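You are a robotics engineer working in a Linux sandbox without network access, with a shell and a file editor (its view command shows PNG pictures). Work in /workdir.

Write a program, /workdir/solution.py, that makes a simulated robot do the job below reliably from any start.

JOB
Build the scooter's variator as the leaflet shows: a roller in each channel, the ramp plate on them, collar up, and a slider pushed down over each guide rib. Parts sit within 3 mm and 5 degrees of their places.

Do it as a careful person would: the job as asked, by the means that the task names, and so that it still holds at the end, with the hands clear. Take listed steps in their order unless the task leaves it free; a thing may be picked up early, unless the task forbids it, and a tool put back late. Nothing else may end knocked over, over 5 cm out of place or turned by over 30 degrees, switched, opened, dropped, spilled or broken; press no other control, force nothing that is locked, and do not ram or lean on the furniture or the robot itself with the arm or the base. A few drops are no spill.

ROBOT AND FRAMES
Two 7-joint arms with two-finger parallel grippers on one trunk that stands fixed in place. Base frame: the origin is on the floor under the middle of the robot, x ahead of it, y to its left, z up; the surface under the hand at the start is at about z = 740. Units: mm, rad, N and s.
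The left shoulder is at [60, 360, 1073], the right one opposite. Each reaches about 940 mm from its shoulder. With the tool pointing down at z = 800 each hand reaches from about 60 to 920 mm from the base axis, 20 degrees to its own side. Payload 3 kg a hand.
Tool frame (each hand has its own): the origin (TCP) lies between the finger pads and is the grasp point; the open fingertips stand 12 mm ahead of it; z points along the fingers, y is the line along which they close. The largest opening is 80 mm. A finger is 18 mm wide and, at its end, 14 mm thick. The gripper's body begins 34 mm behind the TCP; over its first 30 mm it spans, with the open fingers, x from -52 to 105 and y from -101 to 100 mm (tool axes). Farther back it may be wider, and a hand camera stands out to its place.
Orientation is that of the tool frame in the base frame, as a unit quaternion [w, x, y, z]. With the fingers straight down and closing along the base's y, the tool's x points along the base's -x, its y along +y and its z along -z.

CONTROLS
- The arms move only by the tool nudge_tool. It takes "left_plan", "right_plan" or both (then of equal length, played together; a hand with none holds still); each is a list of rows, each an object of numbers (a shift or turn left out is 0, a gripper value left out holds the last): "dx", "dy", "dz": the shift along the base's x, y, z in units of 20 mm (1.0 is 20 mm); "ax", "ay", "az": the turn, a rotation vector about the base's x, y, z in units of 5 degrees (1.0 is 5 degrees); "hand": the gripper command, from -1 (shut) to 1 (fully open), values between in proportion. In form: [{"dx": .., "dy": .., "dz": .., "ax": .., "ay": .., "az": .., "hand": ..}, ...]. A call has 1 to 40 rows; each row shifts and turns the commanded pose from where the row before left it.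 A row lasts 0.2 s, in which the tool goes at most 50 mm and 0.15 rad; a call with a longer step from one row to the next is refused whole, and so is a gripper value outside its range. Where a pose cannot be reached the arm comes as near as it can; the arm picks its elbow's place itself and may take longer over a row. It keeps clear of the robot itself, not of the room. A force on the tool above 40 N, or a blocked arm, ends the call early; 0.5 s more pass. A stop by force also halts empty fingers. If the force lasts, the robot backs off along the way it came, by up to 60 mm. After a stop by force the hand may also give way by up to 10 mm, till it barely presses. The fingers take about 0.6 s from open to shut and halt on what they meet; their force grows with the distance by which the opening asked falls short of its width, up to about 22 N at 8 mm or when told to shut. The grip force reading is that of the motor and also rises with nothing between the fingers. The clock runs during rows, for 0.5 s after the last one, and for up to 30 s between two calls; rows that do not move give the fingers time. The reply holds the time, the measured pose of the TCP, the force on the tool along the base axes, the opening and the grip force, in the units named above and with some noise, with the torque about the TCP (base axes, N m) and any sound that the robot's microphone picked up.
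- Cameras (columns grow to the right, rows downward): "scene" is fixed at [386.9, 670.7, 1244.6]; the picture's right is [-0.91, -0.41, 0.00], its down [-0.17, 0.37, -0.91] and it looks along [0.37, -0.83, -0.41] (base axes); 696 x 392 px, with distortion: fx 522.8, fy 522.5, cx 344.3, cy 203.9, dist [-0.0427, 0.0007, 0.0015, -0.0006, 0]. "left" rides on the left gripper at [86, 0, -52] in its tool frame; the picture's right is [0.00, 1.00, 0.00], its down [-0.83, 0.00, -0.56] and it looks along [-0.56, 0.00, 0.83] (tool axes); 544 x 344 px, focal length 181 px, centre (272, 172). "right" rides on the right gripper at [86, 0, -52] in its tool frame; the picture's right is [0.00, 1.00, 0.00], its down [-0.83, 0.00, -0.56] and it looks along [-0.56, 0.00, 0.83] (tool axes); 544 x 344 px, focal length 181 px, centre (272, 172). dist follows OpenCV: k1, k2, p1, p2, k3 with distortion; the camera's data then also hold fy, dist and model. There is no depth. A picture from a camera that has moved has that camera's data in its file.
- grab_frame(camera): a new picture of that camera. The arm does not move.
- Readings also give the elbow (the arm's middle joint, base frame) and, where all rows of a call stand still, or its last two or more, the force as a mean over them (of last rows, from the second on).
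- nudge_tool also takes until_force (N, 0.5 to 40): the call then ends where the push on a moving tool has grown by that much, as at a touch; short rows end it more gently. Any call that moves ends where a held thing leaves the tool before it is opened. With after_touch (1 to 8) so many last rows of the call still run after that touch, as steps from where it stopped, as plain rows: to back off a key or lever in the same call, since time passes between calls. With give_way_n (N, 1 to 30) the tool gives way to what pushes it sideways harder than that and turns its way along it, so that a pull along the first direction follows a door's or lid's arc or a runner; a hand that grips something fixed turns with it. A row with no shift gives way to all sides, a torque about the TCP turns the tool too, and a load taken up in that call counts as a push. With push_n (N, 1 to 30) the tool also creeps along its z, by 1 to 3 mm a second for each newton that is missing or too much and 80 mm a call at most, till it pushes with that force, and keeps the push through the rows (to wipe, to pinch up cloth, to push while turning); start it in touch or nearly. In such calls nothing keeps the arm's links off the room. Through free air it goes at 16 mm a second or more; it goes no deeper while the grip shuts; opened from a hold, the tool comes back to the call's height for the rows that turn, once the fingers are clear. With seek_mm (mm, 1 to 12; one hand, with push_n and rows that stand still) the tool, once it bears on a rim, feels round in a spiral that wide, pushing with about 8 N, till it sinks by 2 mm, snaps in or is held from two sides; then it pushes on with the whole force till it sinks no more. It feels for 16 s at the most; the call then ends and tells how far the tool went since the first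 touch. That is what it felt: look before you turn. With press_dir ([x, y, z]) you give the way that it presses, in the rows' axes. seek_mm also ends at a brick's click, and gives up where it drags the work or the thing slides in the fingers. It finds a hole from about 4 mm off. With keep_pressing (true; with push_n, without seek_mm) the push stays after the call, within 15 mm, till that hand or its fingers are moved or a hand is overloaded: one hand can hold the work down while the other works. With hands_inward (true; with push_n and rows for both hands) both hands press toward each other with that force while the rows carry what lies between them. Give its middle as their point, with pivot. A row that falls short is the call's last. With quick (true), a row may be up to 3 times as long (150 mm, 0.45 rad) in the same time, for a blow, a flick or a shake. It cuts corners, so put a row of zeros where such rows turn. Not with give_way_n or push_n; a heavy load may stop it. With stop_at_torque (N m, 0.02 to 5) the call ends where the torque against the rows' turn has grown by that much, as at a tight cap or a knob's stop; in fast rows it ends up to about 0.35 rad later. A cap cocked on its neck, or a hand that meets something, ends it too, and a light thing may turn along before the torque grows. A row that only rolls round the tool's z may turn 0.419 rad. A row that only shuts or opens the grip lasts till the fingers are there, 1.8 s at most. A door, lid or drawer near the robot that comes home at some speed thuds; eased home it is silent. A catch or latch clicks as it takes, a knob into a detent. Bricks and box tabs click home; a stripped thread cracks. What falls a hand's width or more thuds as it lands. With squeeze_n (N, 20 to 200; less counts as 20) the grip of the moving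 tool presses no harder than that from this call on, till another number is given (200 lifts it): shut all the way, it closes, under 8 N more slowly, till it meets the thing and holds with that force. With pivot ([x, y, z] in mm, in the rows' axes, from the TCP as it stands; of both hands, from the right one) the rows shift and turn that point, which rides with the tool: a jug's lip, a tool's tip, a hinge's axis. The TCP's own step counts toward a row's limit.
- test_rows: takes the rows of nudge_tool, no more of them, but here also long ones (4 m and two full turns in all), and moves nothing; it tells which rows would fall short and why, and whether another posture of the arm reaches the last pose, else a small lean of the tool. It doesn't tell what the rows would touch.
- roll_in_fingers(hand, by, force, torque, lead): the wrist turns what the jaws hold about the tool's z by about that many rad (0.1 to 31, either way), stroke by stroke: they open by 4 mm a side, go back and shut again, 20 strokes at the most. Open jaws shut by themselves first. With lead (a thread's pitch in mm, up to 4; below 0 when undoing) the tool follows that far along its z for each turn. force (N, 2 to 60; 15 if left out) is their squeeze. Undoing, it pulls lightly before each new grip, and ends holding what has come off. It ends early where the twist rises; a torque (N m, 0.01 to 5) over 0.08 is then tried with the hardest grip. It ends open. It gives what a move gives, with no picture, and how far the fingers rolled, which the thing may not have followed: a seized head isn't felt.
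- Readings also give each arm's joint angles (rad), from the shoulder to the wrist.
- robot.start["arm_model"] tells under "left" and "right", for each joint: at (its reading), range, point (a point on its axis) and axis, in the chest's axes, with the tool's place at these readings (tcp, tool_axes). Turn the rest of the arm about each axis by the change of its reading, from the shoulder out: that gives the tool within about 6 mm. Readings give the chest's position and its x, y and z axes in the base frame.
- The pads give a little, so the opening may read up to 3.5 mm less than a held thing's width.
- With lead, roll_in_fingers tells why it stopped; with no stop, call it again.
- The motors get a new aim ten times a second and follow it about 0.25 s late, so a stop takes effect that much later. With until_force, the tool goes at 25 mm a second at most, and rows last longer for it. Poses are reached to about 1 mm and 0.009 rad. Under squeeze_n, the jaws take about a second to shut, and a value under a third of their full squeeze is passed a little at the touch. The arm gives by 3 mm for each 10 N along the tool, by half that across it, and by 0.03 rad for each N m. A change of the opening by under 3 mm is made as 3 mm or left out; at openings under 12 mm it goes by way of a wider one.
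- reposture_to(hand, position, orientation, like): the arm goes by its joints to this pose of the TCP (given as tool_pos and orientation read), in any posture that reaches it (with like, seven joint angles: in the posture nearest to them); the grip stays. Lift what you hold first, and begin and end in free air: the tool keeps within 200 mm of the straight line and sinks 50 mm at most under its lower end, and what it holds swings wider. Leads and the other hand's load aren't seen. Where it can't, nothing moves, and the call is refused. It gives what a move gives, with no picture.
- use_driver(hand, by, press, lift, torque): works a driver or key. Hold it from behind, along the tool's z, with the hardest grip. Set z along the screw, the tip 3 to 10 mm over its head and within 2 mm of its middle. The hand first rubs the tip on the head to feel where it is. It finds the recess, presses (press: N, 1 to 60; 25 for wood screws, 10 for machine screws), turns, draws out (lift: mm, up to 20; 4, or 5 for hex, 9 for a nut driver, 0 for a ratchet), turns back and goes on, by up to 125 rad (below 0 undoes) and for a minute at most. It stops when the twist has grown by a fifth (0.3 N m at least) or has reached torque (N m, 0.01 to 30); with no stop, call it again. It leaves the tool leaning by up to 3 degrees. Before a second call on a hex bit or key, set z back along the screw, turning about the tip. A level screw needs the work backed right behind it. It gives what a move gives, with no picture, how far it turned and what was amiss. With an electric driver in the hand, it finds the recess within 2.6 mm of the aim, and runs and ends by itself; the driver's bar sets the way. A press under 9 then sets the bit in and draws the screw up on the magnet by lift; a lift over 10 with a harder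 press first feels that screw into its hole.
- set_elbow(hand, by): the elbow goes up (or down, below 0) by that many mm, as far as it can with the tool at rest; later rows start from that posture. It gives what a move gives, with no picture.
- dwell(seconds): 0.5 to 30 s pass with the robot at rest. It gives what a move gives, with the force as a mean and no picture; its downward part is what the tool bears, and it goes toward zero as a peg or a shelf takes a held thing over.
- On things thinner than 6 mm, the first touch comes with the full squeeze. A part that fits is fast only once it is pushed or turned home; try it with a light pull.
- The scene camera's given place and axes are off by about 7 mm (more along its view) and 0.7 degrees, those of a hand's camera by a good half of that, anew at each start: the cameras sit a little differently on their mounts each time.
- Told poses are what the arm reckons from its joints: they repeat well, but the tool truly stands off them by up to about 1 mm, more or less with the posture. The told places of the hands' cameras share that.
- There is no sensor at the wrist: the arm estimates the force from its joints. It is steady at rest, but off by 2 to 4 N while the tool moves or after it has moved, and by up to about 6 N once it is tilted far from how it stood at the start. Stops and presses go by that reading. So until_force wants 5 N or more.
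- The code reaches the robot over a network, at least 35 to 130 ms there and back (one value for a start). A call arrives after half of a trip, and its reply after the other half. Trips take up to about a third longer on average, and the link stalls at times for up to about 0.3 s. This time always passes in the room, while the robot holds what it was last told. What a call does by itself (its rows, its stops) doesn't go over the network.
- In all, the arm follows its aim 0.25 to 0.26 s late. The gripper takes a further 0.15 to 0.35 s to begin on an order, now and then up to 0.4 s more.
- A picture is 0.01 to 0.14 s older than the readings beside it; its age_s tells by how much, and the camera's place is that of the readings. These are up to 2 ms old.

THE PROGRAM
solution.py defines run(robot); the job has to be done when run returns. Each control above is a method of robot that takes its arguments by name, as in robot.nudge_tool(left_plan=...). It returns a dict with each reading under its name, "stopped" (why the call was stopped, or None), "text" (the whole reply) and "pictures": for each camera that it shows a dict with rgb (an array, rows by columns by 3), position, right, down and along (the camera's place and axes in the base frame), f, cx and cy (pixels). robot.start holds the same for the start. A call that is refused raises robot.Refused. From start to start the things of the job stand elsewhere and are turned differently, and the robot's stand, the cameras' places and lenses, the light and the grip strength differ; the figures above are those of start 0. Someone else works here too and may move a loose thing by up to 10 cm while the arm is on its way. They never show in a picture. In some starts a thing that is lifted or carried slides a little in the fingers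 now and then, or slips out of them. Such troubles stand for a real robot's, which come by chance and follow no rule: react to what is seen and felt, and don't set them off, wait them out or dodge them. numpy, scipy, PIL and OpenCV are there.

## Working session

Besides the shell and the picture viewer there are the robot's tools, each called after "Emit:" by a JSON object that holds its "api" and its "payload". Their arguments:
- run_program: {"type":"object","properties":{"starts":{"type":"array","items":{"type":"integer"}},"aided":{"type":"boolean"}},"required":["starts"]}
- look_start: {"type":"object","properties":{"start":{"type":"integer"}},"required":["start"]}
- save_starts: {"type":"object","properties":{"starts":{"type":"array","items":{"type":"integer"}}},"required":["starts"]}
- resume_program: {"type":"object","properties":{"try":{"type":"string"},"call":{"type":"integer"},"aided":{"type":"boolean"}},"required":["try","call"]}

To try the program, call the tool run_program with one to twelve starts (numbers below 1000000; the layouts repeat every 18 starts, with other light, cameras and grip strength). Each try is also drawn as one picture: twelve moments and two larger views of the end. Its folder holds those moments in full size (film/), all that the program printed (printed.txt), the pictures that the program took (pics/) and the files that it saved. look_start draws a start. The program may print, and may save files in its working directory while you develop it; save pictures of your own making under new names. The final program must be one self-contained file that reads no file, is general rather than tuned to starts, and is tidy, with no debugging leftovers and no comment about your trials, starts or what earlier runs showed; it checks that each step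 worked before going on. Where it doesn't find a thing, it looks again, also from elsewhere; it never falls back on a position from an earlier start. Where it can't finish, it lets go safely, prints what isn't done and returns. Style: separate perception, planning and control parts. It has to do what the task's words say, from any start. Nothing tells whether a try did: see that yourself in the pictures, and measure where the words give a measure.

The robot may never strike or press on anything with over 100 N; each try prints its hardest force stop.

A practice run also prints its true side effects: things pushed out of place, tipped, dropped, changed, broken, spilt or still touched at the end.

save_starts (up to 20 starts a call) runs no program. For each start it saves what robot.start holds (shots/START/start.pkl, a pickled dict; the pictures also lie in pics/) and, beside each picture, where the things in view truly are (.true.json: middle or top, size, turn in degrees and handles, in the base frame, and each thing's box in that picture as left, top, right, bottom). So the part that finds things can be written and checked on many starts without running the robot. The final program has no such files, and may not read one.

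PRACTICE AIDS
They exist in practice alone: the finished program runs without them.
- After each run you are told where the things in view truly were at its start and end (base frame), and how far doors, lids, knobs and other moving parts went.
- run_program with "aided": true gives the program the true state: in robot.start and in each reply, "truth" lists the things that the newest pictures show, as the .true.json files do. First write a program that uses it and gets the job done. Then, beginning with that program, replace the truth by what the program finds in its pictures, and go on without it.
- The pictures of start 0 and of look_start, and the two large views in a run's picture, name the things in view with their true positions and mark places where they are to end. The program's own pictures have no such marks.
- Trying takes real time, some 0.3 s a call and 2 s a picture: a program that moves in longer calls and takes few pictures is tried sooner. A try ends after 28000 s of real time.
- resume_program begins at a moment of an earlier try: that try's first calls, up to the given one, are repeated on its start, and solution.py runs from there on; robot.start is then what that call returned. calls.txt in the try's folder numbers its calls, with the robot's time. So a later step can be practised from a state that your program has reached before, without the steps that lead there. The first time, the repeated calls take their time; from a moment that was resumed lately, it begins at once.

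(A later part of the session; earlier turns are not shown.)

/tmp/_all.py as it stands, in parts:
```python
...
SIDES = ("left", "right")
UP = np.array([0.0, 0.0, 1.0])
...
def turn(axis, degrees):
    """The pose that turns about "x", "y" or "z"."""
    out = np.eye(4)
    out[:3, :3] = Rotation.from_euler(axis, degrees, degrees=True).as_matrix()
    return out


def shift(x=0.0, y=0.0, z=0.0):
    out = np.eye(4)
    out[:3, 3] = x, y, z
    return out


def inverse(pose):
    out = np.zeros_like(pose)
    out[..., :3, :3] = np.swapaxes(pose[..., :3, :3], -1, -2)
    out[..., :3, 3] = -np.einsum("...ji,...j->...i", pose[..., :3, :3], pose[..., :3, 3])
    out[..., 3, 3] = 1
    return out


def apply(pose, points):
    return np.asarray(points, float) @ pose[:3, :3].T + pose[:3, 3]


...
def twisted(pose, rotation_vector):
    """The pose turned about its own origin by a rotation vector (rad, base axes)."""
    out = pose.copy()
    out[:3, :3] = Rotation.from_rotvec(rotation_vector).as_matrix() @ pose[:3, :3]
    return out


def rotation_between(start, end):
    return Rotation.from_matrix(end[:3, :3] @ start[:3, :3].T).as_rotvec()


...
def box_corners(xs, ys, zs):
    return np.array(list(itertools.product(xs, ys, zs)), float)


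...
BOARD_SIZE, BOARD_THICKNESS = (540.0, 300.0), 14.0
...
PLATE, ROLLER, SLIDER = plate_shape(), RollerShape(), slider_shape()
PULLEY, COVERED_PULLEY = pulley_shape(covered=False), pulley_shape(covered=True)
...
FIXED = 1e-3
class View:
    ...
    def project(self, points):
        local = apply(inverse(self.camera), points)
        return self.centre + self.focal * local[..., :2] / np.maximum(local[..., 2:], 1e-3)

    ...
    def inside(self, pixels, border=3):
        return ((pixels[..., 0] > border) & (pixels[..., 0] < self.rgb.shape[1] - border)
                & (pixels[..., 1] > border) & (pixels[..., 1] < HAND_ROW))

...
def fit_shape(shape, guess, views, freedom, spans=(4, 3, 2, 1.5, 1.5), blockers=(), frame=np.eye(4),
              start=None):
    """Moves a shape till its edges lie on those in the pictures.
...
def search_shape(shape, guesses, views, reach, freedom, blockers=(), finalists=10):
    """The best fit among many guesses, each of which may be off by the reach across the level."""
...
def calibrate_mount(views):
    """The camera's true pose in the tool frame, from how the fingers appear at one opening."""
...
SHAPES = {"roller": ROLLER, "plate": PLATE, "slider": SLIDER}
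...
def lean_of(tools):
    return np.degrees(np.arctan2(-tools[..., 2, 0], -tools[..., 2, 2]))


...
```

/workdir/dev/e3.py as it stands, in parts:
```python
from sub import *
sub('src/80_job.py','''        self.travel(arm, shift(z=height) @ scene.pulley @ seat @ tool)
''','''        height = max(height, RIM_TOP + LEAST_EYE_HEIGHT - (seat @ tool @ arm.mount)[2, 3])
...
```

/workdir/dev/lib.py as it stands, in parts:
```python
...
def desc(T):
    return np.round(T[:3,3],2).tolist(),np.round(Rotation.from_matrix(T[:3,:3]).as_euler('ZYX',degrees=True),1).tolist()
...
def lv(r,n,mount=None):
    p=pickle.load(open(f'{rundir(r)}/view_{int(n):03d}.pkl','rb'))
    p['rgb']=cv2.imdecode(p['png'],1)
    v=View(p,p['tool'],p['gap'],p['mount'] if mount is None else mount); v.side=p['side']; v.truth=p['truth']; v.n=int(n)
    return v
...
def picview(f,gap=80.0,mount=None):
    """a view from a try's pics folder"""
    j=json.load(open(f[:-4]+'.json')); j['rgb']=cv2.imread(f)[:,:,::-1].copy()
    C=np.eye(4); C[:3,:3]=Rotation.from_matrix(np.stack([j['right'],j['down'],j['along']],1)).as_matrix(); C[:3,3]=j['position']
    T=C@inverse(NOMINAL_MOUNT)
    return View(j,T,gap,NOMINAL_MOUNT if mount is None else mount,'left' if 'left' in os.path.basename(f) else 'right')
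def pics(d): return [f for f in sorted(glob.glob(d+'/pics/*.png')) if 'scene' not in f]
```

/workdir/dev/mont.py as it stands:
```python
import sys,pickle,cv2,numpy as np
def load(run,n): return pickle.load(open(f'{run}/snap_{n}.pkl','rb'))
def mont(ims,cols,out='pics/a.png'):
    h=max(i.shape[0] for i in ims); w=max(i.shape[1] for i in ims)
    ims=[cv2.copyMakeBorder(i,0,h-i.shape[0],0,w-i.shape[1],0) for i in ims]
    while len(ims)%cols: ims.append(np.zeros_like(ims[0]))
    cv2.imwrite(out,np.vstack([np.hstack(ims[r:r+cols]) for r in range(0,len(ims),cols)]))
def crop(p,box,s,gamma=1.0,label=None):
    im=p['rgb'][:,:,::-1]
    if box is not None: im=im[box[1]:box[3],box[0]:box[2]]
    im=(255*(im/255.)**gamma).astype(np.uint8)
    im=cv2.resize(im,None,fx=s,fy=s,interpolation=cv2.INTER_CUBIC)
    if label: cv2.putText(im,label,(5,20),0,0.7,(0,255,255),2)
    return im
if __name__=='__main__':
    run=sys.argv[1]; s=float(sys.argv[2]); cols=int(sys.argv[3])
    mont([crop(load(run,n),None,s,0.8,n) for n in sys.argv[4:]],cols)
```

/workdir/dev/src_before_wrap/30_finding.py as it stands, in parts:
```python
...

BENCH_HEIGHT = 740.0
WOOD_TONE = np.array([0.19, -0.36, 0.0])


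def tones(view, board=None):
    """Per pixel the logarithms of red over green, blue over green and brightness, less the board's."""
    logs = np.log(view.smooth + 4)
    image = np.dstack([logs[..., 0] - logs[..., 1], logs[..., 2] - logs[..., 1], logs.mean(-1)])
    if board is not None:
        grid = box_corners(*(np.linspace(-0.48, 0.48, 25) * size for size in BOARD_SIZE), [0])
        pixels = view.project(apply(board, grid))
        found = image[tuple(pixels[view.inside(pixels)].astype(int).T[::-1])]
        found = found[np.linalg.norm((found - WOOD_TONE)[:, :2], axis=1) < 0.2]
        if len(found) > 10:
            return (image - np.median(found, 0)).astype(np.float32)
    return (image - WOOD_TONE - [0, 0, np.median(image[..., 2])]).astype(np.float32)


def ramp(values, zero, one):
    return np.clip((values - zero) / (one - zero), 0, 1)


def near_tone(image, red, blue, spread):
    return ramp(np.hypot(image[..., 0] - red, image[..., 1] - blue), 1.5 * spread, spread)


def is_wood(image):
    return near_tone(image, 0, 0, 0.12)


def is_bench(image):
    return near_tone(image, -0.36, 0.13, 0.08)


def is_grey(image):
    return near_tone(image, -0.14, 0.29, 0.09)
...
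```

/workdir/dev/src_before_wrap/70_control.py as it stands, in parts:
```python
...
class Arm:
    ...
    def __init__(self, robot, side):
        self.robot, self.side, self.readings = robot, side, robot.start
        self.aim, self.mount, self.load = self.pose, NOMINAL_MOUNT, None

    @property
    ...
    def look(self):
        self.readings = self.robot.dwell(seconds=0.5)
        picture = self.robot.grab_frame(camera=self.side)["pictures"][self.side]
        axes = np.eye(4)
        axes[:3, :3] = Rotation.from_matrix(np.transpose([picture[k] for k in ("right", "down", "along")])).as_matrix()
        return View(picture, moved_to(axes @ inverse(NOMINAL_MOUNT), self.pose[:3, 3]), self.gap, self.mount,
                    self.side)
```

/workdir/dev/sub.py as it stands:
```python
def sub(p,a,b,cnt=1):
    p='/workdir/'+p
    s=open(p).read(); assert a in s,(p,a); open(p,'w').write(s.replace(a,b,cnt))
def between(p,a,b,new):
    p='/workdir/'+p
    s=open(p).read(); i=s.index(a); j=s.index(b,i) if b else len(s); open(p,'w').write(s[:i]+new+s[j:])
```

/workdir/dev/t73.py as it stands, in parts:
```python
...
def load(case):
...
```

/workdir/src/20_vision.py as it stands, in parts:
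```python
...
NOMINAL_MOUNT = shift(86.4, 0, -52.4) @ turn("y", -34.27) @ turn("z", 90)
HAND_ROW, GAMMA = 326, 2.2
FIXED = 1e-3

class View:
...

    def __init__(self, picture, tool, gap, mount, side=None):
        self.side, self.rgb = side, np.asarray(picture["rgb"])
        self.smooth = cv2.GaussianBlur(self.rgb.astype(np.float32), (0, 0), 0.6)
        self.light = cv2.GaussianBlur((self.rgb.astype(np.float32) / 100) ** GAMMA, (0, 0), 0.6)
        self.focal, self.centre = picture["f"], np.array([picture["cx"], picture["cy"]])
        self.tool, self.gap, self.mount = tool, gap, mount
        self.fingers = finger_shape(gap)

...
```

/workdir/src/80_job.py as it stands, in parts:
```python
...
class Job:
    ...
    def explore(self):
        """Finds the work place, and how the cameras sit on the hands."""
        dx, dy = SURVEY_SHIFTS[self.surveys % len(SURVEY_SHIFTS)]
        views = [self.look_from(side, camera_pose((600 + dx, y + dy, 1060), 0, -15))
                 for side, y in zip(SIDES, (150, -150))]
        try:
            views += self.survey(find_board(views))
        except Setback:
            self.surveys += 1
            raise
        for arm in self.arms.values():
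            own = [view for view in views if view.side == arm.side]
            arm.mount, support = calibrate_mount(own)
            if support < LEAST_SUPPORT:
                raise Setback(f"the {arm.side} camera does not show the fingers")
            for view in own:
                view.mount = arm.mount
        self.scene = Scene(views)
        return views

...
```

Emit:
{"api": "save_starts", "payload": {"starts": [1080,1081,1082,1083,1084,1085,1086,1087,1088,1089,1090,1091,1092,1093,1094,1095,1096,1097,1098,1099]}}

```text
shots/1080: start.pkl, pics/000_scene.true.json, pics/000_right.true.json, pics/000_left.true.json
shots/1081: start.pkl, pics/000_scene.true.json, pics/000_right.true.json, pics/000_left.true.json
shots/1082: start.pkl, pics/000_scene.true.json, pics/000_right.true.json, pics/000_left.true.json
shots/1083: start.pkl, pics/000_scene.true.json, pics/000_right.true.json, pics/000_left.true.json
shots/1084: start.pkl, pics/000_scene.true.json, pics/000_right.true.json, pics/000_left.true.json
shots/1085: start.pkl, pics/000_scene.true.json, pics/000_right.true.json, pics/000_left.true.json
shots/1086: start.pkl, pics/000_scene.true.json, pics/000_right.true.json, pics/000_left.true.json
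shots/1087: start.pkl, pics/000_scene.true.json, pics/000_right.true.json, pics/000_left.true.json
shots/1088: start.pkl, pics/000_scene.true.json, pics/000_right.true.json, pics/000_left.true.json
shots/1089: start.pkl, pics/000_scene.true.json, pics/000_right.true.json, pics/000_left.true.json
shots/1090: start.pkl, pics/000_scene.true.json, pics/000_right.true.json, pics/000_left.true.json
shots/1091: start.pkl, pics/000_scene.true.json, pics/000_right.true.json, pics/000_left.true.json
shots/1092: start.pkl, pics/000_scene.true.json, pics/000_right.true.json, pics/000_left.true.json
shots/1093: start.pkl, pics/000_scene.true.json, pics/000_right.true.json, pics/000_left.true.json
shots/1094: start.pkl, pics/000_scene.true.json, pics/000_right.true.json, pics/000_left.true.json
shots/1095: start.pkl, pics/000_scene.true.json, pics/000_right.true.json, pics/000_left.true.json
shots/1096: start.pkl, pics/000_scene.true.json, pics/000_right.true.json, pics/000_left.true.json
shots/1097: start.pkl, pics/000_scene.true.json, pics/000_right.true.json, pics/000_left.true.json
shots/1098: start.pkl, pics/000_scene.true.json, pics/000_right.true.json, pics/000_left.true.json
shots/1099: start.pkl, pics/000_scene.true.json, pics/000_right.true.json, pics/000_left.true.json
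```

Emit:
{"api": "save_starts", "payload": {"starts": [1100,1101,1102,1103,1104,1105,1106,1107,1108,1109,1110,1111,1112,1113,1114,1115,1116,1117,1118,1119]}}

```text
shots/1100: start.pkl, pics/000_scene.true.json, pics/000_right.true.json, pics/000_left.true.json
shots/1101: start.pkl, pics/000_scene.true.json, pics/000_right.true.json, pics/000_left.true.json
shots/1102: start.pkl, pics/000_scene.true.json, pics/000_right.true.json, pics/000_left.true.json
shots/1103: start.pkl, pics/000_scene.true.json, pics/000_right.true.json, pics/000_left.true.json
shots/1104: start.pkl, pics/000_scene.true.json, pics/000_right.true.json, pics/000_left.true.json
shots/1105: start.pkl, pics/000_scene.true.json, pics/000_right.true.json, pics/000_left.true.json
shots/1106: start.pkl, pics/000_scene.true.json, pics/000_right.true.json, pics/000_left.true.json
shots/1107: start.pkl, pics/000_scene.true.json, pics/000_right.true.json, pics/000_left.true.json
shots/1108: start.pkl, pics/000_scene.true.json, pics/000_right.true.json, pics/000_left.true.json
shots/1109: start.pkl, pics/000_scene.true.json, pics/000_right.true.json, pics/000_left.true.json
shots/1110: start.pkl, pics/000_scene.true.json, pics/000_right.true.json, pics/000_left.true.json
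shots/1111: start.pkl, pics/000_scene.true.json, pics/000_right.true.json, pics/000_left.true.json
shots/1112: start.pkl, pics/000_scene.true.json, pics/000_right.true.json, pics/000_left.true.json
shots/1113: start.pkl, pics/000_scene.true.json, pics/000_right.true.json, pics/000_left.true.json
shots/1114: start.pkl, pics/000_scene.true.json, pics/000_right.true.json, pics/000_left.true.json
shots/1115: start.pkl, pics/000_scene.true.json, pics/000_right.true.json, pics/000_left.true.json
shots/1116: start.pkl, pics/000_scene.true.json, pics/000_right.true.json, pics/000_left.true.json
shots/1117: start.pkl, pics/000_scene.true.json, pics/000_right.true.json, pics/000_left.true.json
shots/1118: start.pkl, pics/000_scene.true.json, pics/000_right.true.json, pics/000_left.true.json
shots/1119: start.pkl, pics/000_scene.true.json, pics/000_right.true.json, pics/000_left.true.json
```

```bash
cd /workdir/dev; cat > t81.py <<'E'
from lib import *
rows=[]
def board_of(d):
    T=[t for f in glob.glob(d+'/pics/000_*.true.json') for t in json.load(open(f))]
    return T
def yp_of(d):
    for f in glob.glob(d+'/pics/000_*.true.json'):
        T=json.load(open(f)); T=T if isinstance(T,list) else T.get('things',T)
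        for t in T:
            if 'plate' in t['name']: return t['centre'][1]+165
            if 'pulley' in t['name']: return t['centre'][1]
YP={}
for s in range(18):
    YP[s]=yp_of(f'/workdir/shots/{s}')
print(YP)
pickle.dump(YP,open('yp.pkl','wb'))
grid = box_corners(*(np.linspace(-0.45, 0.45, 35) * size for size in BOARD_SIZE), [0])
for d in sorted(glob.glob('/workdir/shots/*'),key=lambda d:int(d.split('/')[-1]))+['/workdir/runs/041_start214']:
    s=int(d.split('/')[-1].split('start')[-1]); board=shift(744,YP[s%18],754)@turn('z',-90)
    for side in SIDES:
        v=picview(f'{d}/pics/000_{side}.png')
        logs=np.log(v.smooth+4); im=np.dstack([logs[...,0]-logs[...,1],logs[...,2]-logs[...,1],logs.mean(-1)])
        px=v.project(apply(board,grid)); ij=tuple(px[v.inside(px)].astype(int).T[::-1]); f=im[ij]
        m=np.median(f,0)
        g=v.rgb.astype(np.float32).mean(-1)
        noise=1.48*np.median(np.abs(cv2.Laplacian(g,-1))[ij])/4.47
        sharp=np.percentile(np.abs(cv2.Laplacian(cv2.GaussianBlur(g,(0,0),0.5),-1)),99.7)/np.percentile(np.abs(cv2.Laplacian(cv2.GaussianBlur(g,(0,0),2),-1)),99.7)
        rows.append((s,side=='right',*m,noise,sharp,v.focal,len(f)))
R=np.array(rows); pickle.dump(R,open('cams.pkl','wb'))
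np.set_printoptions(suppress=True,precision=3,linewidth=150)
for k,n in enumerate(['r/g','b/g','bright','noise','sharp','f'],2):
    o=np.argsort(R[:,k]); print(n,np.percentile(R[:,k],[0,1,5,50,95,99,100]),'low',[(int(R[i,0]),int(R[i,1])) for i in o[:4]],'high',[(int(R[i,0]),int(R[i,1])) for i in o[-4:]])
dist=np.hypot(R[:,2]-.19,R[:,3]+.36); o=np.argsort(-dist)
print(np.percentile(dist,[50,75,90,95,99,100])); print(R[o[:14]])
im=np.full((600,600,3),255,np.uint8)
for r in R: cv2.circle(im,(int(300+1000*(r[2]-.19)),int(300-1000*(r[3]+.36))),2,(0,0,0),-1)
cv2.circle(im,(300,300),150,(0,0,255),1); cv2.imwrite('o.png',im)
E
timeout 500 python t81.py
```

```text
{0: -50.0, 1: 0.0, 2: -50.0, 3: -50.0, 4: 50.0, 5: 50.0, 6: -50.0, 7: -50.0, 8: -150.0, 9: 0.0, 10: 0.0, 11: -50.0, 12: -50.0, 13: -100.0, 14: 0.0, 15: -150.0, 16: 50.0, 17: -50.0}
r/g [0.027 0.083 0.126 0.18  0.234 0.255 0.265] low [(214, 1), (1067, 0), (1004, 0), (1044, 0)] high [(1011, 1), (1033, 0), (1032, 0), (1000, 1)]
b/g [-0.42  -0.416 -0.402 -0.355 -0.289 -0.274 -0.267] low [(1032, 0), (1110, 1), (1100, 0), (1012, 0)] high [(1108, 1), (1108, 0), (1062, 0), (214, 1)]
bright [4.525 4.557 4.684 4.887 5.084 5.129 5.164] low [(1109, 1), (1056, 0), (1092, 1), (1021, 0)] high [(1038, 0), (1038, 1), (1104, 0), (1032, 1)]
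noise [0.773 0.858 0.993 1.766 2.759 3.421 4.084] low [(1021, 1), (1056, 0), (1079, 0), (1119, 1)] high [(11, 0), (1077, 1), (1086, 1), (1038, 1)]
sharp [ 3.476  3.631  3.945  7.404 12.835 14.383 16.301] low [(1096, 1), (1019, 1), (1077, 0), (1079, 0)] high [(1098, 0), (1059, 1), (13, 1), (2, 1)]
f [180.7 180.7 180.7 180.7 180.7 180.7 180.7] low [(0, 0), (0, 1), (1, 0), (1, 1)] high [(1119, 0), (1119, 1), (214, 0), (214, 1)]
[0.038 0.057 0.075 0.089 0.129 0.188]
[[ 214.       1.       0.027   -0.267    4.874    1.214    4.841  180.7   1225.   ]
 [1067.       0.       0.072   -0.279    5.062    1.435    5.549  180.7   1225.   ]
 [1062.       0.       0.097   -0.268    4.92     2.318   10.903  180.7   1225.   ]
 [   8.       1.       0.09    -0.28     4.901    1.324    4.702  180.7   1225.   ]
 [1004.       0.       0.079   -0.306    4.939    2.097   10.235  180.7   1225.   ]
 [1006.       0.       0.092   -0.299    5.114    1.655    7.033  180.7   1225.   ]
 [1044.       0.       0.085   -0.318    4.628    2.097    7.105  180.7   1216.   ]
 [1037.       0.       0.099   -0.303    4.95     1.214    4.424  180.7   1218.   ]
 [1076.       1.       0.113   -0.289    4.93     1.876    7.295  180.7   1225.   ]
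 [1059.       1.       0.112   -0.299    4.734    2.98    14.576  180.7   1225.   ]
 [1108.       0.       0.158   -0.269    5.099    1.324    4.324  180.7   1225.   ]
 [1032.       0.       0.259   -0.42     4.99     1.876   10.822  180.7   1225.   ]
 [1091.       0.       0.153   -0.277    5.093    1.987    8.831  180.7   1225.   ]
 [1068.       1.       0.125   -0.299    4.838    2.87    11.788  180.7   1225.   ]]
```

```bash
cd /workdir; python - <<'E'
import sys; sys.path.insert(0,'dev')
from sub import *
sub('src/20_vision.py','''HAND_ROW, GAMMA = 326, 2.2
''','''NOMINAL_WOOD = np.array([0.19, -0.36, 0.0])     # the board's tone in a camera without a colour cast
HAND_ROW, GAMMA = 326, 2.2
''')
sub('src/20_vision.py','''    def __init__(self, picture, tool, gap, mount, side=None):
''','''    def __init__(self, picture, tool, gap, mount, side=None, wood=NOMINAL_WOOD):
''')
sub('src/20_vision.py','''        self.tool, self.gap, self.mount = tool, gap, mount
''','''        self.tool, self.gap, self.mount, self.wood = tool, gap, mount, wood
''')
between('src/30_finding.py','BENCH_HEIGHT = 740.0','def ramp(','''BENCH_HEIGHT = 740.0
BENCH_TONE = np.array([-0.36, 0.13])     # less the board's


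def raw_tones(view):
    """Per pixel the logarithms of red over green, blue over green and brightness."""
    logs = np.log(view.smooth + 4)
    return np.dstack([logs[..., 0] - logs[..., 1], logs[..., 2] - logs[..., 1], logs.mean(-1)])


def calibrate_wood(view):
    """The board's tone in this camera, whatever its cast: a common tone that has the bench's for a partner."""
    step, reach = 0.01, 0.4
    hues = raw_tones(view)[..., :2].reshape(-1, 2) - NOMINAL_WOOD[:2]
    bins = np.arange(-reach, reach + step, step)
    wood, bench = (cv2.GaussianBlur(np.histogram2d(*(hues - offset).T, bins=(bins, bins))[0], (0, 0), 2.5)
                   for offset in (0, BENCH_TONE))
    best = np.unravel_index((wood * np.sqrt(bench)).argmax(), wood.shape)
    return NOMINAL_WOOD + np.append(bins[list(best)] + step / 2, 0)


def tones(view, board=None):
    """The tones of the pixels, less the board's."""
    image = raw_tones(view)
    if board is not None:
        grid = box_corners(*(np.linspace(-0.48, 0.48, 25) * size for size in BOARD_SIZE), [0])
        pixels = view.project(apply(board, grid))
        found = image[tuple(pixels[view.inside(pixels)].astype(int).T[::-1])]
        found = found[np.linalg.norm((found - view.wood)[:, :2], axis=1) < 0.2]
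        if len(found) > 10:
            return (image - np.median(found, 0)).astype(np.float32)
    return (image - view.wood - [0, 0, np.median(image[..., 2])]).astype(np.float32)


''')
sub('src/30_finding.py','near_tone(image, -0.36, 0.13, 0.08)','near_tone(image, *BENCH_TONE, 0.08)')
sub('src/70_control.py','''        self.aim, self.mount, self.load = self.pose, NOMINAL_MOUNT, None
''','''        self.aim, self.mount, self.wood, self.load = self.pose, NOMINAL_MOUNT, NOMINAL_WOOD, None
''')
sub('src/70_control.py','''                    self.side)
''','''                    self.side, self.wood)
''')
sub('src/80_job.py','''                 for side, y in zip(SIDES, (150, -150))]
        try:
''','''                 for side, y in zip(SIDES, (150, -150))]
        for view in views:
            view.wood = self.arms[view.side].wood = calibrate_wood(view)
        try:
''')
sub('src/80_job.py','"""Finds the work place, and how the cameras sit on the hands."""','"""Finds the work place, how the cameras show colours, and how they sit on the hands."""')
E
grep -n "WOOD_TONE" src/* dev/hook*.py; cd dev; cat > t82.py <<'E'
from lib import *
YP=pickle.load(open('yp.pkl','rb'))
grid = box_corners(*(np.linspace(-0.45, 0.45, 35) * size for size in BOARD_SIZE), [0])
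E=[];rng=np.random.default_rng(0)
def test(f,s,cast):
    v=picview(f)
    if cast:
        g=np.exp(rng.uniform(-0.17,0.17,3)); 
        v.smooth=np.clip(v.smooth*g,0,255).astype(np.float32)
    board=shift(744,YP[s%18],754)@turn('z',-90)
    im=raw_tones(v); px=v.project(apply(board,grid)); m=np.median(im[tuple(px[v.inside(px)].astype(int).T[::-1])],0)
    w=calibrate_wood(v); return np.hypot(*(w-m)[:2]),np.hypot(*(NOMINAL_WOOD-m)[:2]),f
for name,files in (('start',[(f'{d}/pics/000_{side}.png',int(d.split('/')[-1])) for d in glob.glob('/workdir/shots/*') for side in SIDES]),
                   ('first look',[(f,int(d.split('start')[1])) for d in glob.glob('/workdir/runs/04[01]*') for f in pics(d)[2:4]])):
    for cast in (0,1):
        E=sorted((test(f,s,cast) for f,s in files),reverse=True)
        print(name,cast,len(E),np.percentile([e[0] for e in E],[50,90,99,100]).round(3),'was',np.percentile([e[1] for e in E],[50,100]).round(3),E[0][2])
E
timeout 500 python t82.py
```

```text
start 0 276 [0.005 0.009 0.015 0.017] was [0.038 0.143] /workdir/shots/1032/pics/000_right.png
start 1 276 [0.005 0.01  0.012 0.015] was [0.176 0.412] /workdir/shots/1067/pics/000_left.png
first look 0 48 [0.005 0.009 0.014 0.016] was [0.034 0.186] /workdir/runs/040_start206/pics/010_right.png
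first look 1 48 [0.005 0.008 0.011 0.011] was [0.193 0.332] /workdir/runs/040_start206/pics/010_right.png
```

```bash
cd /workdir/dev; cat > t83.py <<'E'
from lib import *
# list the pictures of a try, with gap unknown: camera place only
for d in sys.argv[1:]:
    print(d)
    F=pics('/workdir/runs/'+d)
    for f in F:
        v=picview(f); T=v.tool
        logs=raw_tones(v); gold=np.mean((logs[200:326,200:344,1]<-0.6))
        if gold>0.15 and T[2,3]<900: print('  ',os.path.basename(f),T[:3,3].round(),'%.2f'%gold)
E
python t83.py 040_start201 041_start219 | head -70; cat hook.py hook2.py | head -120
```

```text
040_start201
   013_right.png [ 696. -245.  873.] 0.20
   083_right.png [ 845. -249.  802.] 0.21
   086_right.png [ 846. -178.  804.] 0.25
   267_left.png [751. -40. 851.] 0.15
   281_right.png [ 805. -214.  807.] 0.21
   300_right.png [ 672. -169.  872.] 0.19
   322_right.png [ 838. -211.  801.] 0.25
   325_right.png [ 837. -140.  801.] 0.20
   328_right.png [ 797. -174.  805.] 0.18
   336_right.png [769. -48. 870.] 0.45
   352_right.png [769. -48. 855.] 0.46
   375_right.png [ 712. -119.  871.] 0.20
   395_right.png [ 838. -211.  801.] 0.25
   398_right.png [ 839. -141.  801.] 0.21
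   401_right.png [ 797. -175.  805.] 0.20
   408_right.png [771. -48. 870.] 0.35
   490_right.png [698. -48. 871.] 0.32
   493_right.png [774. -48. 866.] 0.32
   555_right.png [790. -83. 855.] 0.19
041_start219
   015_right.png [ 696. -237.  865.] 0.19
   098_right.png [ 844. -249.  803.] 0.18
   102_right.png [ 846. -179.  802.] 0.24
   183_right.png [ 672. -170.  870.] 0.17
   365_right.png [788. -88. 841.] 0.19
   368_right.png [ 804. -214.  806.] 0.23
   376_right.png [769. -50. 870.] 0.32
   392_right.png [771. -49. 853.] 0.28
   405_right.png [788. -88. 841.] 0.19
   409_right.png [ 698. -240.  871.] 0.18
   443_right.png [ 844. -249.  802.] 0.18
   446_right.png [ 846. -179.  802.] 0.23
   457_right.png [769. -49. 870.] 0.32
   493_right.png [731. -49. 858.] 0.17
   503_right.png [730. -50. 853.] 0.23


# ---- development only ----
import pickle, time, re, warnings
warnings.simplefilter("ignore")
def desc(T):
    return np.round(T[:3,3],1).tolist(),np.round(Rotation.from_matrix(T[:3,:3]).as_euler('ZYX',degrees=True),1).tolist()
class Spy:
    def __init__(s, robot):
        s._r = robot; s.start = robot.start; s.Refused = robot.Refused; s.n = 0; s.log = open('trace.txt', 'w'); s.truth = {}
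    def __getattr__(s, name):
        f = getattr(s._r, name)
        def call(**kw):
            r = f(**kw); s.n += 1
            if name in ('nudge_tool',):
                for side in SIDES:
                    if side + '_plan' in kw:
                        rows = kw[side + '_plan']
                        d = [round(20 * sum(q.get(k, 0) for q in rows), 1) for k in ('dx', 'dy', 'dz')]
                        hand = [round((q['hand'] + 1) * 40, 1) for q in rows if 'hand' in q]
                        extra = [l for l in r['text'].split('\n') if not re.match(r'(time|left|right|chest|stopped|stops)[ _:]', l)]
                        s.log.write(f"  #{s.n} t{r['time']} {side[0]} n{len(rows)} d{[float(x) for x in d]} {hand or ''} { {k: v for k, v in kw.items() if 'plan' not in k} or ''} -> {r[side + '_tool_pos']} F{r[side + '_ft_force']} gap {r[side + '_finger_gap']} {r[side + '_finger_force']} j3 {r[side + '_joint angles'][2]:.1f} {(r['stopped'] or '').split(';')[0]} {extra or ''}\n")
            if name == 'reposture_to': s.log.write(f"** reposture #{s.n} {kw['hand']} {r[kw['hand'] + '_joint angles']} {r['stopped']}\n")
            if name == 'test_rows': s.log.write(f"  #{s.n} test {r['text'][:200]}\n")
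            if r.get('truth') and name == 'grab_frame': s.truth = r['truth']
            s.log.flush()
            return r
        return call
SPY = [None]
def note(*a):
    SPY[0].log.write(' '.join(str(x) for x in a) + '\n'); SPY[0].log.flush()
_look = Arm.look
def _spy_look(self):
    v = _look(self)
    n = SPY[0].n
    pickle.dump(dict(png=cv2.imencode('.png', v.rgb)[1], f=v.focal, cx=v.centre[0], cy=v.centre[1], tool=v.tool, gap=v.gap, mount=v.mount, side=self.side, truth=SPY[0].truth), open(f'view_{n:03d}.pkl', 'wb'))
    note(f'  #{n} look', self.side, np.round(v.tool[:3,3],1), 'roll %.0f lean %.0f' % (yaw_of(v.tool @ turn('y',180)), lean_of(v.tool)), 'gap', self.gap)
    return v
Arm.look = _spy_look


def _wrap(owner,name,fmt):
    f=getattr(owner,name) if owner else globals()[name]
    def g(*a,**k):
        t=time.process_time()
        try: r=f(*a,**k)
        except Setback as e:
            note('!!',name,e); raise
        dt=time.process_time()-t
        m=fmt(r,*a,**k)
        if m: note(name,m,'(%.1fs)'%dt if dt>1.5 else '')
        return r
    if owner: setattr(owner,name,g)
    else: globals()[name]=g
def _state(sc): 
    return dict(board=sc.board,pulley=sc.pulley,loose=[(p.kind,p.pose,p.seen_by) for p in sc.loose],seated=sc.seated,stands=[('c' if s is CRADLE else s.corners[0],p) for s,p in sc.stands])
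_pl=plan_leg
def plan_leg(kind,sc):
    pickle.dump(_state(sc),open(f'state_{SPY[0].n:03d}.pkl','wb')); return _pl(kind,sc)
def _leg(l,kind,sc):
    return f'=== {kind} {l.side} w{l.width:.0f} aside {l.aside:.0f} from {desc(l.part.pose)} seat {l.seat} cost {l.cost:.1f} lean {lean_of(l.picking_pose):.0f}->{lean_of(l.target@l.grasp):.0f} target {np.round(l.target[:3,3])} way {np.round(l.way_out)}'
_wrap(None,'plan_leg',_leg)
_wrap(None,'calibrate_mount',lambda r,v:f'{desc(inverse(NOMINAL_MOUNT)@r[0])} {r[1]:.2f}')
_wrap(Scene,'find_loose',lambda r,s,*v:str([(p.kind[0],np.round(p.pose[:3,3]).astype(int).tolist(),p.seen_by) for p in s.loose]))
_wrap(Scene,'refine',lambda r,s,p,v:f'{p.kind} {r} {desc(p.pose)}')
_br=Scene.bears_out
def _bo(s,k,fit,views,o):
    r=_br(s,k,fit,views,o); note('   bears_out',k,r,'sup %.2f'%fit.support,desc(fit.pose)); return r
Scene.bears_out=_bo
_fit=fit_shape; LASTFIT=[None]
def fit_shape(*a,**k):
    LASTFIT[0]=_fit(*a,**k); return LASTFIT[0]
_wrap(Scene,'refit_pulley',lambda r,s,*a:f'{r} {desc(s.pulley)} sup {LASTFIT[0].support:.2f}')
_wrap(Scene,'fit_in_seat',lambda r,s,k,n,v:f'{k} {n} {desc(inverse(s.pulley@SEATS[k][n])@r[0].pose)} sup {r[0].support:.2f} len {r[0].length:.0f} col {r[1]:.2f}')
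_wrap(Job,'grip',lambda r,s,arm,leg:f'found {desc(leg.part.pose)} held {desc(arm.load.held)} plan {desc(inverse(leg.grasp))[0]}')
def _aim(r,s,arm,leg,h):
    v=LAST[0]; k=leg.part.kind; held=arm.load.held
    f=fit_shape(SHAPES[k],v.tool@held,[v],(2,.3,2,2,6,2),frame=v.tool)
    pickle.dump(dict(held=held,kind=k,seat=leg.seat,**_state(s.scene)),open(f'held_{SPY[0].n:03d}.pkl','wb'))
    return f'in hand {desc(inverse(v.tool)@f.pose@inverse(held)@shift(*held[:3,3]))} vs {desc(held)[0]} sup {f.support:.2f}'
_wrap(Job,'aim_at_seat',_aim)
_wrap(Job,'work_down',lambda r,s,arm,home,t:f'{r} {(arm.pose-home)[:3,3].round(1)}')
_wrap(Scene,'confirm',lambda r,s,p,v:f'{r} x{len(v)} {desc(p.pose)} sup {LASTFIT[0].support:.2f}')
for _n in ('assemble','inspect','take_stock'): _wrap(Job,_n,lambda r,*a:'done')
LAST=[None]
_wrap(Arm,'look',lambda r,s:LAST.__setitem__(0,r))
_wrap(Scene,'find_fallen',lambda r,s,k,v:f'{k} {[desc(p.pose) for p in s.loose if s.in_pulley(p)]}')
MOST_IN_A_ROW=5
_run=run
def run(robot):
    SPY[0]=Spy(robot); t=time.time()
    _run(SPY[0])
    print('calls',SPY[0].n,'real %.0f'%(time.time()-t),'cpu %.0f'%time.process_time())
```

```bash
cd /workdir/dev; python - <<'E'
import cv2,numpy as np
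L=[('040_start201',n) for n in (336,352,408)]+[('041_start219',n) for n in (376,392,457)]
T=[]
for d,n in L:
    im=cv2.imread(f'/workdir/runs/{d}/pics/{n}_right.png')[110:344,130:414]
    im=cv2.resize(im,None,fx=1.8,fy=1.8,interpolation=cv2.INTER_CUBIC); cv2.putText(im,f'{d[-3:]} {n}',(3,16),0,.6,(255,255,255),2); T.append(im)
cv2.imwrite('o.png',np.vstack([np.hstack(T[:3]),np.hstack(T[3:])]))
E
grep -h "^aim_at_seat" ../runs/03[4-9]*/trace.txt | wc -l;  grep -h "^aim_at_seat" ../runs/039_start127/trace.txt | tail -6
```

```text
299
aim_at_seat in hand ([3.9, 0.1, 15.3], [0.6, -0.0, 0.2]) vs [5.2, 0.0, 15.0] sup 0.70 (1.5s)
aim_at_seat in hand ([0.9, 0.0, 18.0], [0.3, -0.0, 0.1]) vs [1.0, 0.0, 18.1] sup 0.66 (1.6s)
aim_at_seat in hand ([0.9, -0.1, 11.9], [0.2, -1.6, 0.6]) vs [0.3, -0.0, 12.7] sup 0.58 (1.8s)
aim_at_seat in hand ([0.2, 0.0, 11.5], [-0.2, 0.2, 0.3]) vs [-0.1, -0.0, 12.5] sup 0.74 (2.1s)
aim_at_seat in hand ([-0.8, -0.0, 14.2], [-0.1, -0.0, -0.3]) vs [-0.9, -0.0, 14.2] sup 0.48 (2.1s)
aim_at_seat in hand ([-0.4, -0.1, 13.9], [0.7, 0.5, -0.9]) vs [-0.7, -0.0, 14.4] sup 0.50 (2.2s)
```

View /workdir/dev/o.png

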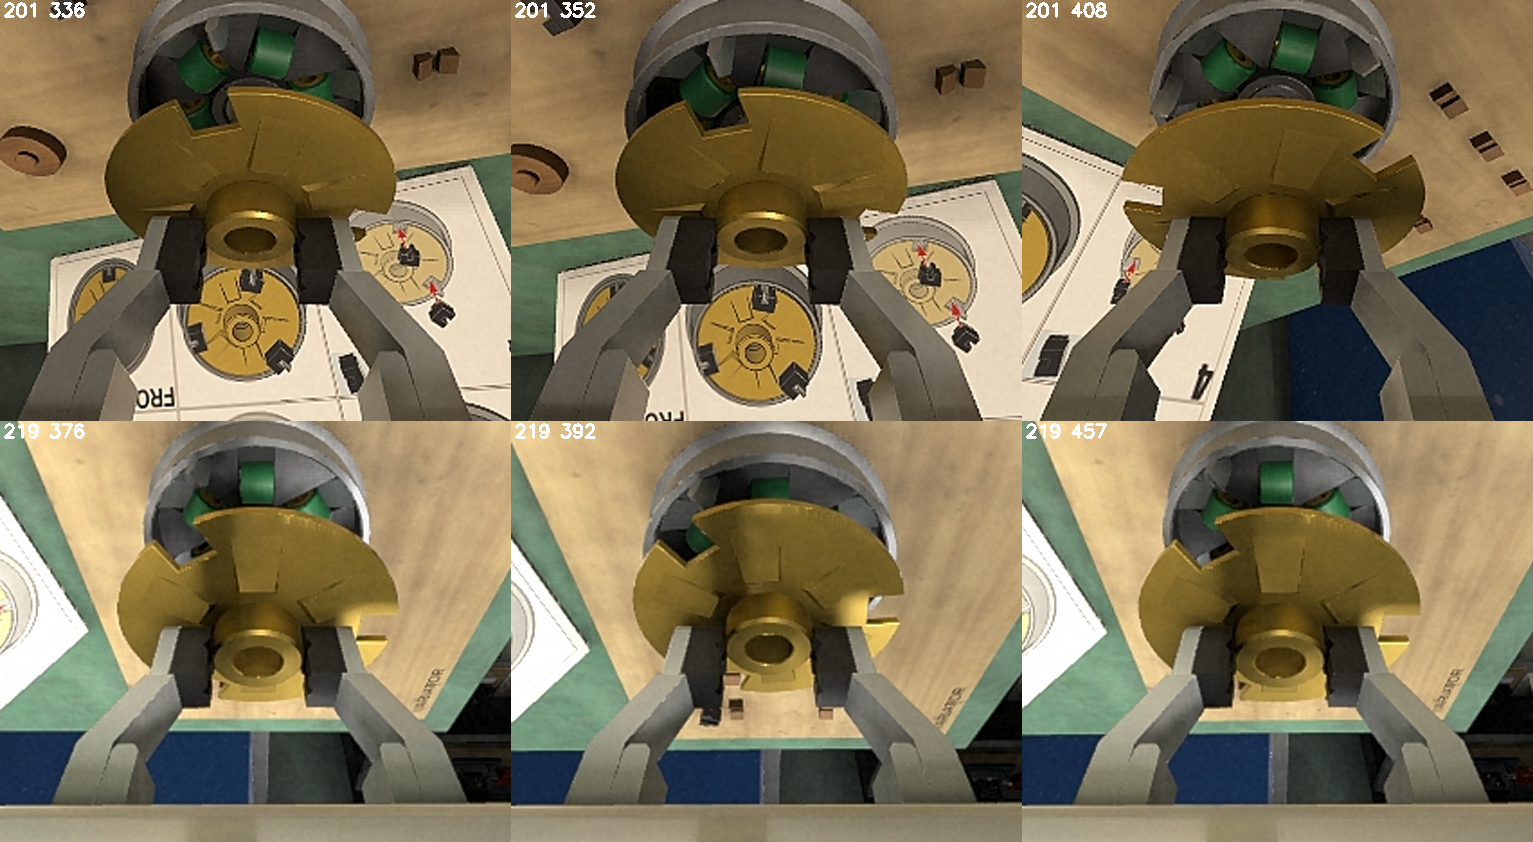

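```bash
cd /workdir/dev; cat > t84.py <<'E'
import glob,re,numpy as np,ast
rows=[]
for f in sorted(glob.glob('/workdir/runs/03[4-9]*/trace.txt')):
    L=open(f).read().split('\n'); kind=None
    for i,l in enumerate(L):
        if l.startswith('plan_leg'): kind=l.split()[2]
        if l.startswith('aim_at_seat in hand'):
            m=re.match(r'aim_at_seat in hand \((\[.*?\]), (\[.*?\])\) vs (\[.*?\]) sup ([\d.]+)',l)
            p,r,q=(np.array(ast.literal_eval(m.group(k))) for k in (1,2,3))
            nxt=[]
            for k in L[i+1:]:
                if k.startswith('plan_leg'): break
                if k.startswith('!! assemble'): nxt.append(k[12:50])
            rows.append((kind,p-q,r,float(m.group(4)),nxt,f.split('/')[-2],i))
for kind in ('roller','plate','slider'):
    R=[r for r in rows if r[0]==kind]; D=np.array([np.r_[r[1],r[2]] for r in R])
    print(kind,len(R),'median',np.median(D,0).round(2),'sd',D.std(0).round(2))
    for r in R:
        if r[4] or np.abs(r[1]).max()>1.8 or np.abs(r[2]).max()>4: print('   ',r[1].round(1),r[2],r[3],r[4],r[5],r[6])
E
python t84.py
```

```text
roller 175 median [-0.5  0.   0.1  0.   0.   0.2] sd [1.13 0.14 0.89 0.68 0.02 0.92]
    [ 2.6  0.1 -2.4] [ 0.3 -0.  -0.1] 0.67 [] 034_start100 156
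    [-2.5 -0.1  1.5] [-0.9  0.   0.7] 0.79 [] 034_start100 199
    [-2.9  0.1  1.4] [-0.5  0.   1. ] 0.77 [] 034_start101 119
    [-2.3  0.   1.2] [ 0.2  0.  -0.3] 0.64 [] 034_start101 156
    [ 0.  -0.1 -1.8] [ 1.1 -0.1 -3.4] 0.56 [] 034_start101 201
    [-2.   0.2  1.5] [1.  0.  0.3] 0.65 [] 034_start101 274
    [-1.9  0.2  0.9] [ 1.2 -0.   0.2] 0.82 [] 034_start107 119
    [-3.2 -0.1  1.7] [-0.4  0.   0.4] 0.64 [] 034_start108 254
    [-3.   0.   1.7] [-0.4  0.   0.2] 0.85 [] 035_start112 162
    [ 2.2 -0.2 -1.8] [-0.5  0.1 -0.5] 0.66 [] 035_start113 141
    [-2.4  0.   1.5] [-0.2 -0.  -0. ] 0.5 [] 035_start114 93
    [-2.   0.1  0.3] [ 0.5 -0.   1.2] 0.63 [] 035_start114 153
    [ 0.3  0.2 -1.8] [1.1 0.  0.9] 0.6 [] 035_start114 174
    [ 2.5 -0.1 -1.5] [-1.1  0.   1.1] 0.47 [] 035_start115 101
    [-2.5  0.1  1. ] [0.4 0.  0. ] 0.72 [] 035_start116 166
    [-2.1  0.1  1.2] [ 1.6  0.  -0.5] 0.74 [] 035_start117 219
    [-2.   0.1  1. ] [ 0.6  0.  -0.3] 0.83 [] 035_start118 195
    [-2.3 -0.   1.5] [ 0.6  0.  -0.6] 0.83 [] 035_start118 218
    [ 0.9 -0.3 -1.2] [-1.4  0.   0.2] 0.73 ['the roller does not sit in its place'] 035_start119 95
    [-1.9  0.   1.6] [ 0.3 -0.  -0.4] 0.96 [] 035_start121 159
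    [ 1.9  0.1 -1.7] [-0.9 -0.  -0.9] 0.65 [] 035_start121 256
    [-0.5  0.1  2.7] [ 0.6 -0.  -0.1] 0.77 [] 035_start124 160
    [-1.4 -0.   2.8] [ 0.6 -0.   1.1] 0.72 [] 035_start124 183
    [-0.5 -0.1  2.3] [-0.8  0.  -0.1] 0.94 [] 039_start129 329
    [-1.7 -0.1  2.4] [-0.2  0.   0. ] 0.62 [] 039_start130 138
    [-1.8 -0.2  1.3] [-0.2 -0.  -1.2] 0.77 [] 039_start132 277
    [-3.6  0.3  1.3] [ 0.2  0.  -0.3] 0.77 [] 039_start137 197
    [-2.   0.1  0.8] [0.1 0.  0.6] 0.77 [] 039_start142 204
plate 29 median [ 0.   0.  -0.1  0.  -0.1  0.1] sd [0.28 0.09 0.22 0.25 0.29 0.22]
slider 95 median [ 0.2  0.  -0.6  0.   0.3  0.1] sd [0.61 0.12 0.56 0.53 2.57 0.56]
    [-0.5 -0.1  0.6] [-0.3  0.7 -0.1] 0.65 ['the slider did not go over its rib'] 034_start108 410
    [-0.2  0.  -0.8] [0.8 1.2 0.3] 0.56 ['the slider did not go over its rib'] 034_start108 472
    [ 2.7  0.1 -2.4] [ 0.3 -2.2  0.3] 0.49 ['the slider did not go over its rib'] 035_start117 317
    [0.6 0.  0.7] [0.3 1.3 0.3] 0.38 ['the slider did not go down its rib'] 035_start117 401
    [ 0.9  0.1 -0.4] [ 0.6  4.  -0.3] 0.24 ['the slider did not go down its rib'] 035_start117 474
    [ 1.2 -0.2  0.3] [-0.1 22.9  0.3] 0.51 ['the slider did not go down its rib'] 035_start124 303
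    [0.1 0.  0. ] [-0.1 -0.  -0.3] 0.48 ['the slider did not go down its rib'] 039_start127 426
```

```bash
cd /workdir/dev; cat > t85.py <<'E'
from lib import *
def mounts(d):
    V=[picview(f,79.9) for f in pics(d)[2:10]]
    return {s:calibrate_mount([v for v in V if v.side==s])[0] for s in SIDES}
for d,ns in (('040_start201',(336,352,408)),('041_start219',(376,392,457))):
    d='/workdir/runs/'+d; M=mounts(d)
    for n in ns:
        v=picview(f'{d}/pics/{n}_right.png',26.9,M['right'])
        z=v.tool[2,3]-18
        G=[shift(v.tool[0,3],v.tool[1,3],z)@turn('z',a) for a in range(0,120,6)]
        f=search_shape(PLATE,G,[v],6,(3,3,3,6,6,6))[0]
        f=fit_shape(PLATE,f.pose,[v],(3,3,3,6,6,6))
        P=search_shape(PULLEY,[shift(769,-50,754)@turn('z',a) for a in range(40,80,5)],[v],4,(3,3,.7,FIXED,FIXED,6),[(PLATE,f.pose)])[0]
        print(n,'plate',desc(f.pose),'%.2f'%f.support,'pulley',desc(P.pose),'%.2f'%P.support,'in hand',desc(inverse(v.tool)@f.pose)[0],'lean %.1f'%lean_of(v.tool))
E
timeout 500 python t85.py
```

```text
336 plate ([768.28, -47.34, 848.26], [49.6, -1.3, -0.3]) 0.55 pulley ([769.58, -48.61, 754.11], [60.1, -0.0, 0.0]) 0.66 in hand [2.86, 0.66, 21.54] lean 5.8
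352 plate ([768.73, -47.42, 833.18], [61.2, -1.3, -0.0]) 0.59 pulley ([769.64, -48.58, 754.02], [60.2, -0.0, 0.0]) 0.69 in hand [3.04, 0.56, 21.44] lean 5.7
408 plate ([771.26, -47.82, 851.96], [59.8, 0.0, 0.2]) 0.74 pulley ([769.96, -48.34, 754.43], [60.2, -0.0, 0.0]) 0.61 in hand [1.23, -0.01, 17.96] lean 5.8
376 plate ([769.26, -49.24, 851.67], [60.0, -0.1, -0.4]) 0.70 pulley ([769.91, -48.65, 753.26], [59.6, 0.0, 0.0]) 0.59 in hand [-0.42, 0.15, 18.45] lean -0.0
392 plate ([770.55, -48.9, 829.89], [48.1, 0.0, -0.2]) 0.63 pulley ([770.14, -49.11, 752.86], [59.0, -0.0, 0.0]) 0.52 in hand [-0.46, 0.17, 22.77] lean -0.4
457 plate ([769.14, -48.93, 851.79], [60.0, 0.3, -0.3]) 0.73 pulley ([770.11, -48.4, 753.43], [60.3, -0.0, 0.0]) 0.58 in hand [-0.26, 0.11, 18.16] lean -0.2
```

```bash
cd /workdir/dev; cat > t86.py <<'E'
from lib import *
import time
def refit_held(kind, held, view):
    shape, expected = SHAPES[kind], view.tool @ held
    firm = fit_shape(shape, expected, [view], (1, 0.3, 1, 1, 1, 1), (3, 2, 1.5), frame=view.tool)
    starts = [shift(z=-drop) @ twisted(expected, np.radians(angle) * axis)
              for drop in (0, 2, 4, 6) for angle in (-16, -8, 8, 16) for axis in (UP, view.tool[:3, 1])]
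    slid = max((fit_shape(shape, expected, [view], (1.5, 0.3, 5, 1.5, 12, 12), (3, 2, 1.5), frame=view.tool, start=start)
                for start in starts), key=lambda fit: fit.support)
    return firm, slid
if __name__=='__main__':
  out=[]
  files=sorted(glob.glob('/workdir/runs/03[4-9]*/held_*.pkl'))[int(sys.argv[1])::2]
  for f in files:
    d=os.path.dirname(f); r=os.path.basename(d)[1:3]+'_'+d.split('start')[1]; n=int(f[-7:-4]); H=pickle.load(open(f,'rb'))
    v=lv(r,n); t=time.time(); a,b=refit_held(H['kind'],H['held'],v)
    E=v.tool@H['held']; dp=(inverse(v.tool)@b.pose-H['held'])[:3,3]; dr=np.degrees(rotation_between(E,b.pose)@v.tool[:3,:3])
    out.append((H['kind'],r,n,a.support,b.support,dp,dr,time.time()-t,a.length,b.length))
  pickle.dump(out,open(f't86_{sys.argv[1]}.pkl','wb'))
E
(timeout 560 python t86.py 0 & timeout 560 python t86.py 1; wait); cat > t87.py <<'E'
import pickle,numpy as np
O=sum((pickle.load(open(f't86_{i}.pkl','rb')) for i in (0,1)),[])
for k in ('roller','plate','slider'):
    R=sorted([o for o in O if o[0]==k],key=lambda o:o[3]-o[4]); print(k,len(R),'gain pct',np.percentile([o[4]-o[3] for o in R],[50,90,99]).round(2),'t %.1f'%np.mean([o[7] for o in R]))
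    for o in R[:7]: print('  ',o[1],o[2],'%.2f %.2f'%o[3:5],o[5].round(1),o[6].round(1),'%.0f %.0f'%o[8:])
E
python t87.py
```

```text
roller 175 gain pct [0.04 0.09 0.26] t 0.1
   39_126 123 0.04 0.64 [0.6 0.  2.5] [-0.   0.1 -0.3] 2 38
   39_136 146 0.28 0.77 [ 0.8 -0.1  3.9] [-0.6  2.2 -2.6] 22 79
   35_117 202 0.65 0.83 [-2.2 -0.4  1.3] [0.5 3.1 5.5] 79 117
   39_127 140 0.50 0.68 [ 1.2 -0.5  3.7] [0.7 3.6 4.3] 55 109
   34_101 243 0.57 0.74 [-0.7 -0.2  6.5] [1.3 5.4 3.6] 60 123
   34_101 180 0.47 0.63 [-1.3 -0.2 -0.7] [1.3 5.4 3.9] 67 100
   34_101 114 0.61 0.75 [-2.4  0.1  1.1] [ 0.2 -0.3 -2. ] 36 44
plate 29 gain pct [-0.09 -0.08 -0.06] t 0.2
   35_114 246 0.50 0.44 [-0.6 -0.   0.3] [-0.3 -0.4  6.8] 276 249
   35_121 279 0.48 0.42 [ 0.3  0.1 -0.4] [ 0.5 -0.2 15.9] 294 257
   34_107 237 0.68 0.61 [ 0.4  0.1 -0.4] [ 0.  -0.2  6.6] 416 362
   39_131 223 0.65 0.57 [-0.  -0.  -0.3] [ 0.7 -0.6  5.9] 419 368
   35_116 245 0.60 0.52 [ 0.8 -0.1 -0.1] [ 0.3 -2.  -2.5] 385 345
   34_108 302 0.62 0.54 [-0.4 -0.   0.3] [-0.5 -0.4 -5.4] 371 320
   35_113 219 0.71 0.63 [ 0.  -0.   0.1] [ 0.8 -0.   6.4] 432 384
slider 95 gain pct [0.01 0.04 0.52] t 0.1
   35_117 424 0.22 0.81 [3.7 0.  1.4] [-0.1  1.6  0.3] 36 158
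   35_117 355 0.37 0.89 [4.6 0.  2.2] [ 0.3  2.1 -0.2] 61 176
   35_117 278 0.45 0.82 [3.8 0.1 2.5] [ 0.2 -1.1  0.3] 111 211
   35_124 262 0.40 0.64 [ 0.1 -0.2  3.6] [-0.   0.7 -0.4] 94 157
   39_130 283 0.40 0.45 [ 1.2  0.1 -0.9] [-1.7  1.4 -3.5] 121 122
   39_131 251 0.34 0.39 [ 0.2 -0.1  0.1] [ 1.2 -2.4  4.6] 87 93
   39_129 362 0.64 0.69 [ 0.1  0.1 -1. ] [-0.9  0.  -2.6] 165 160
```

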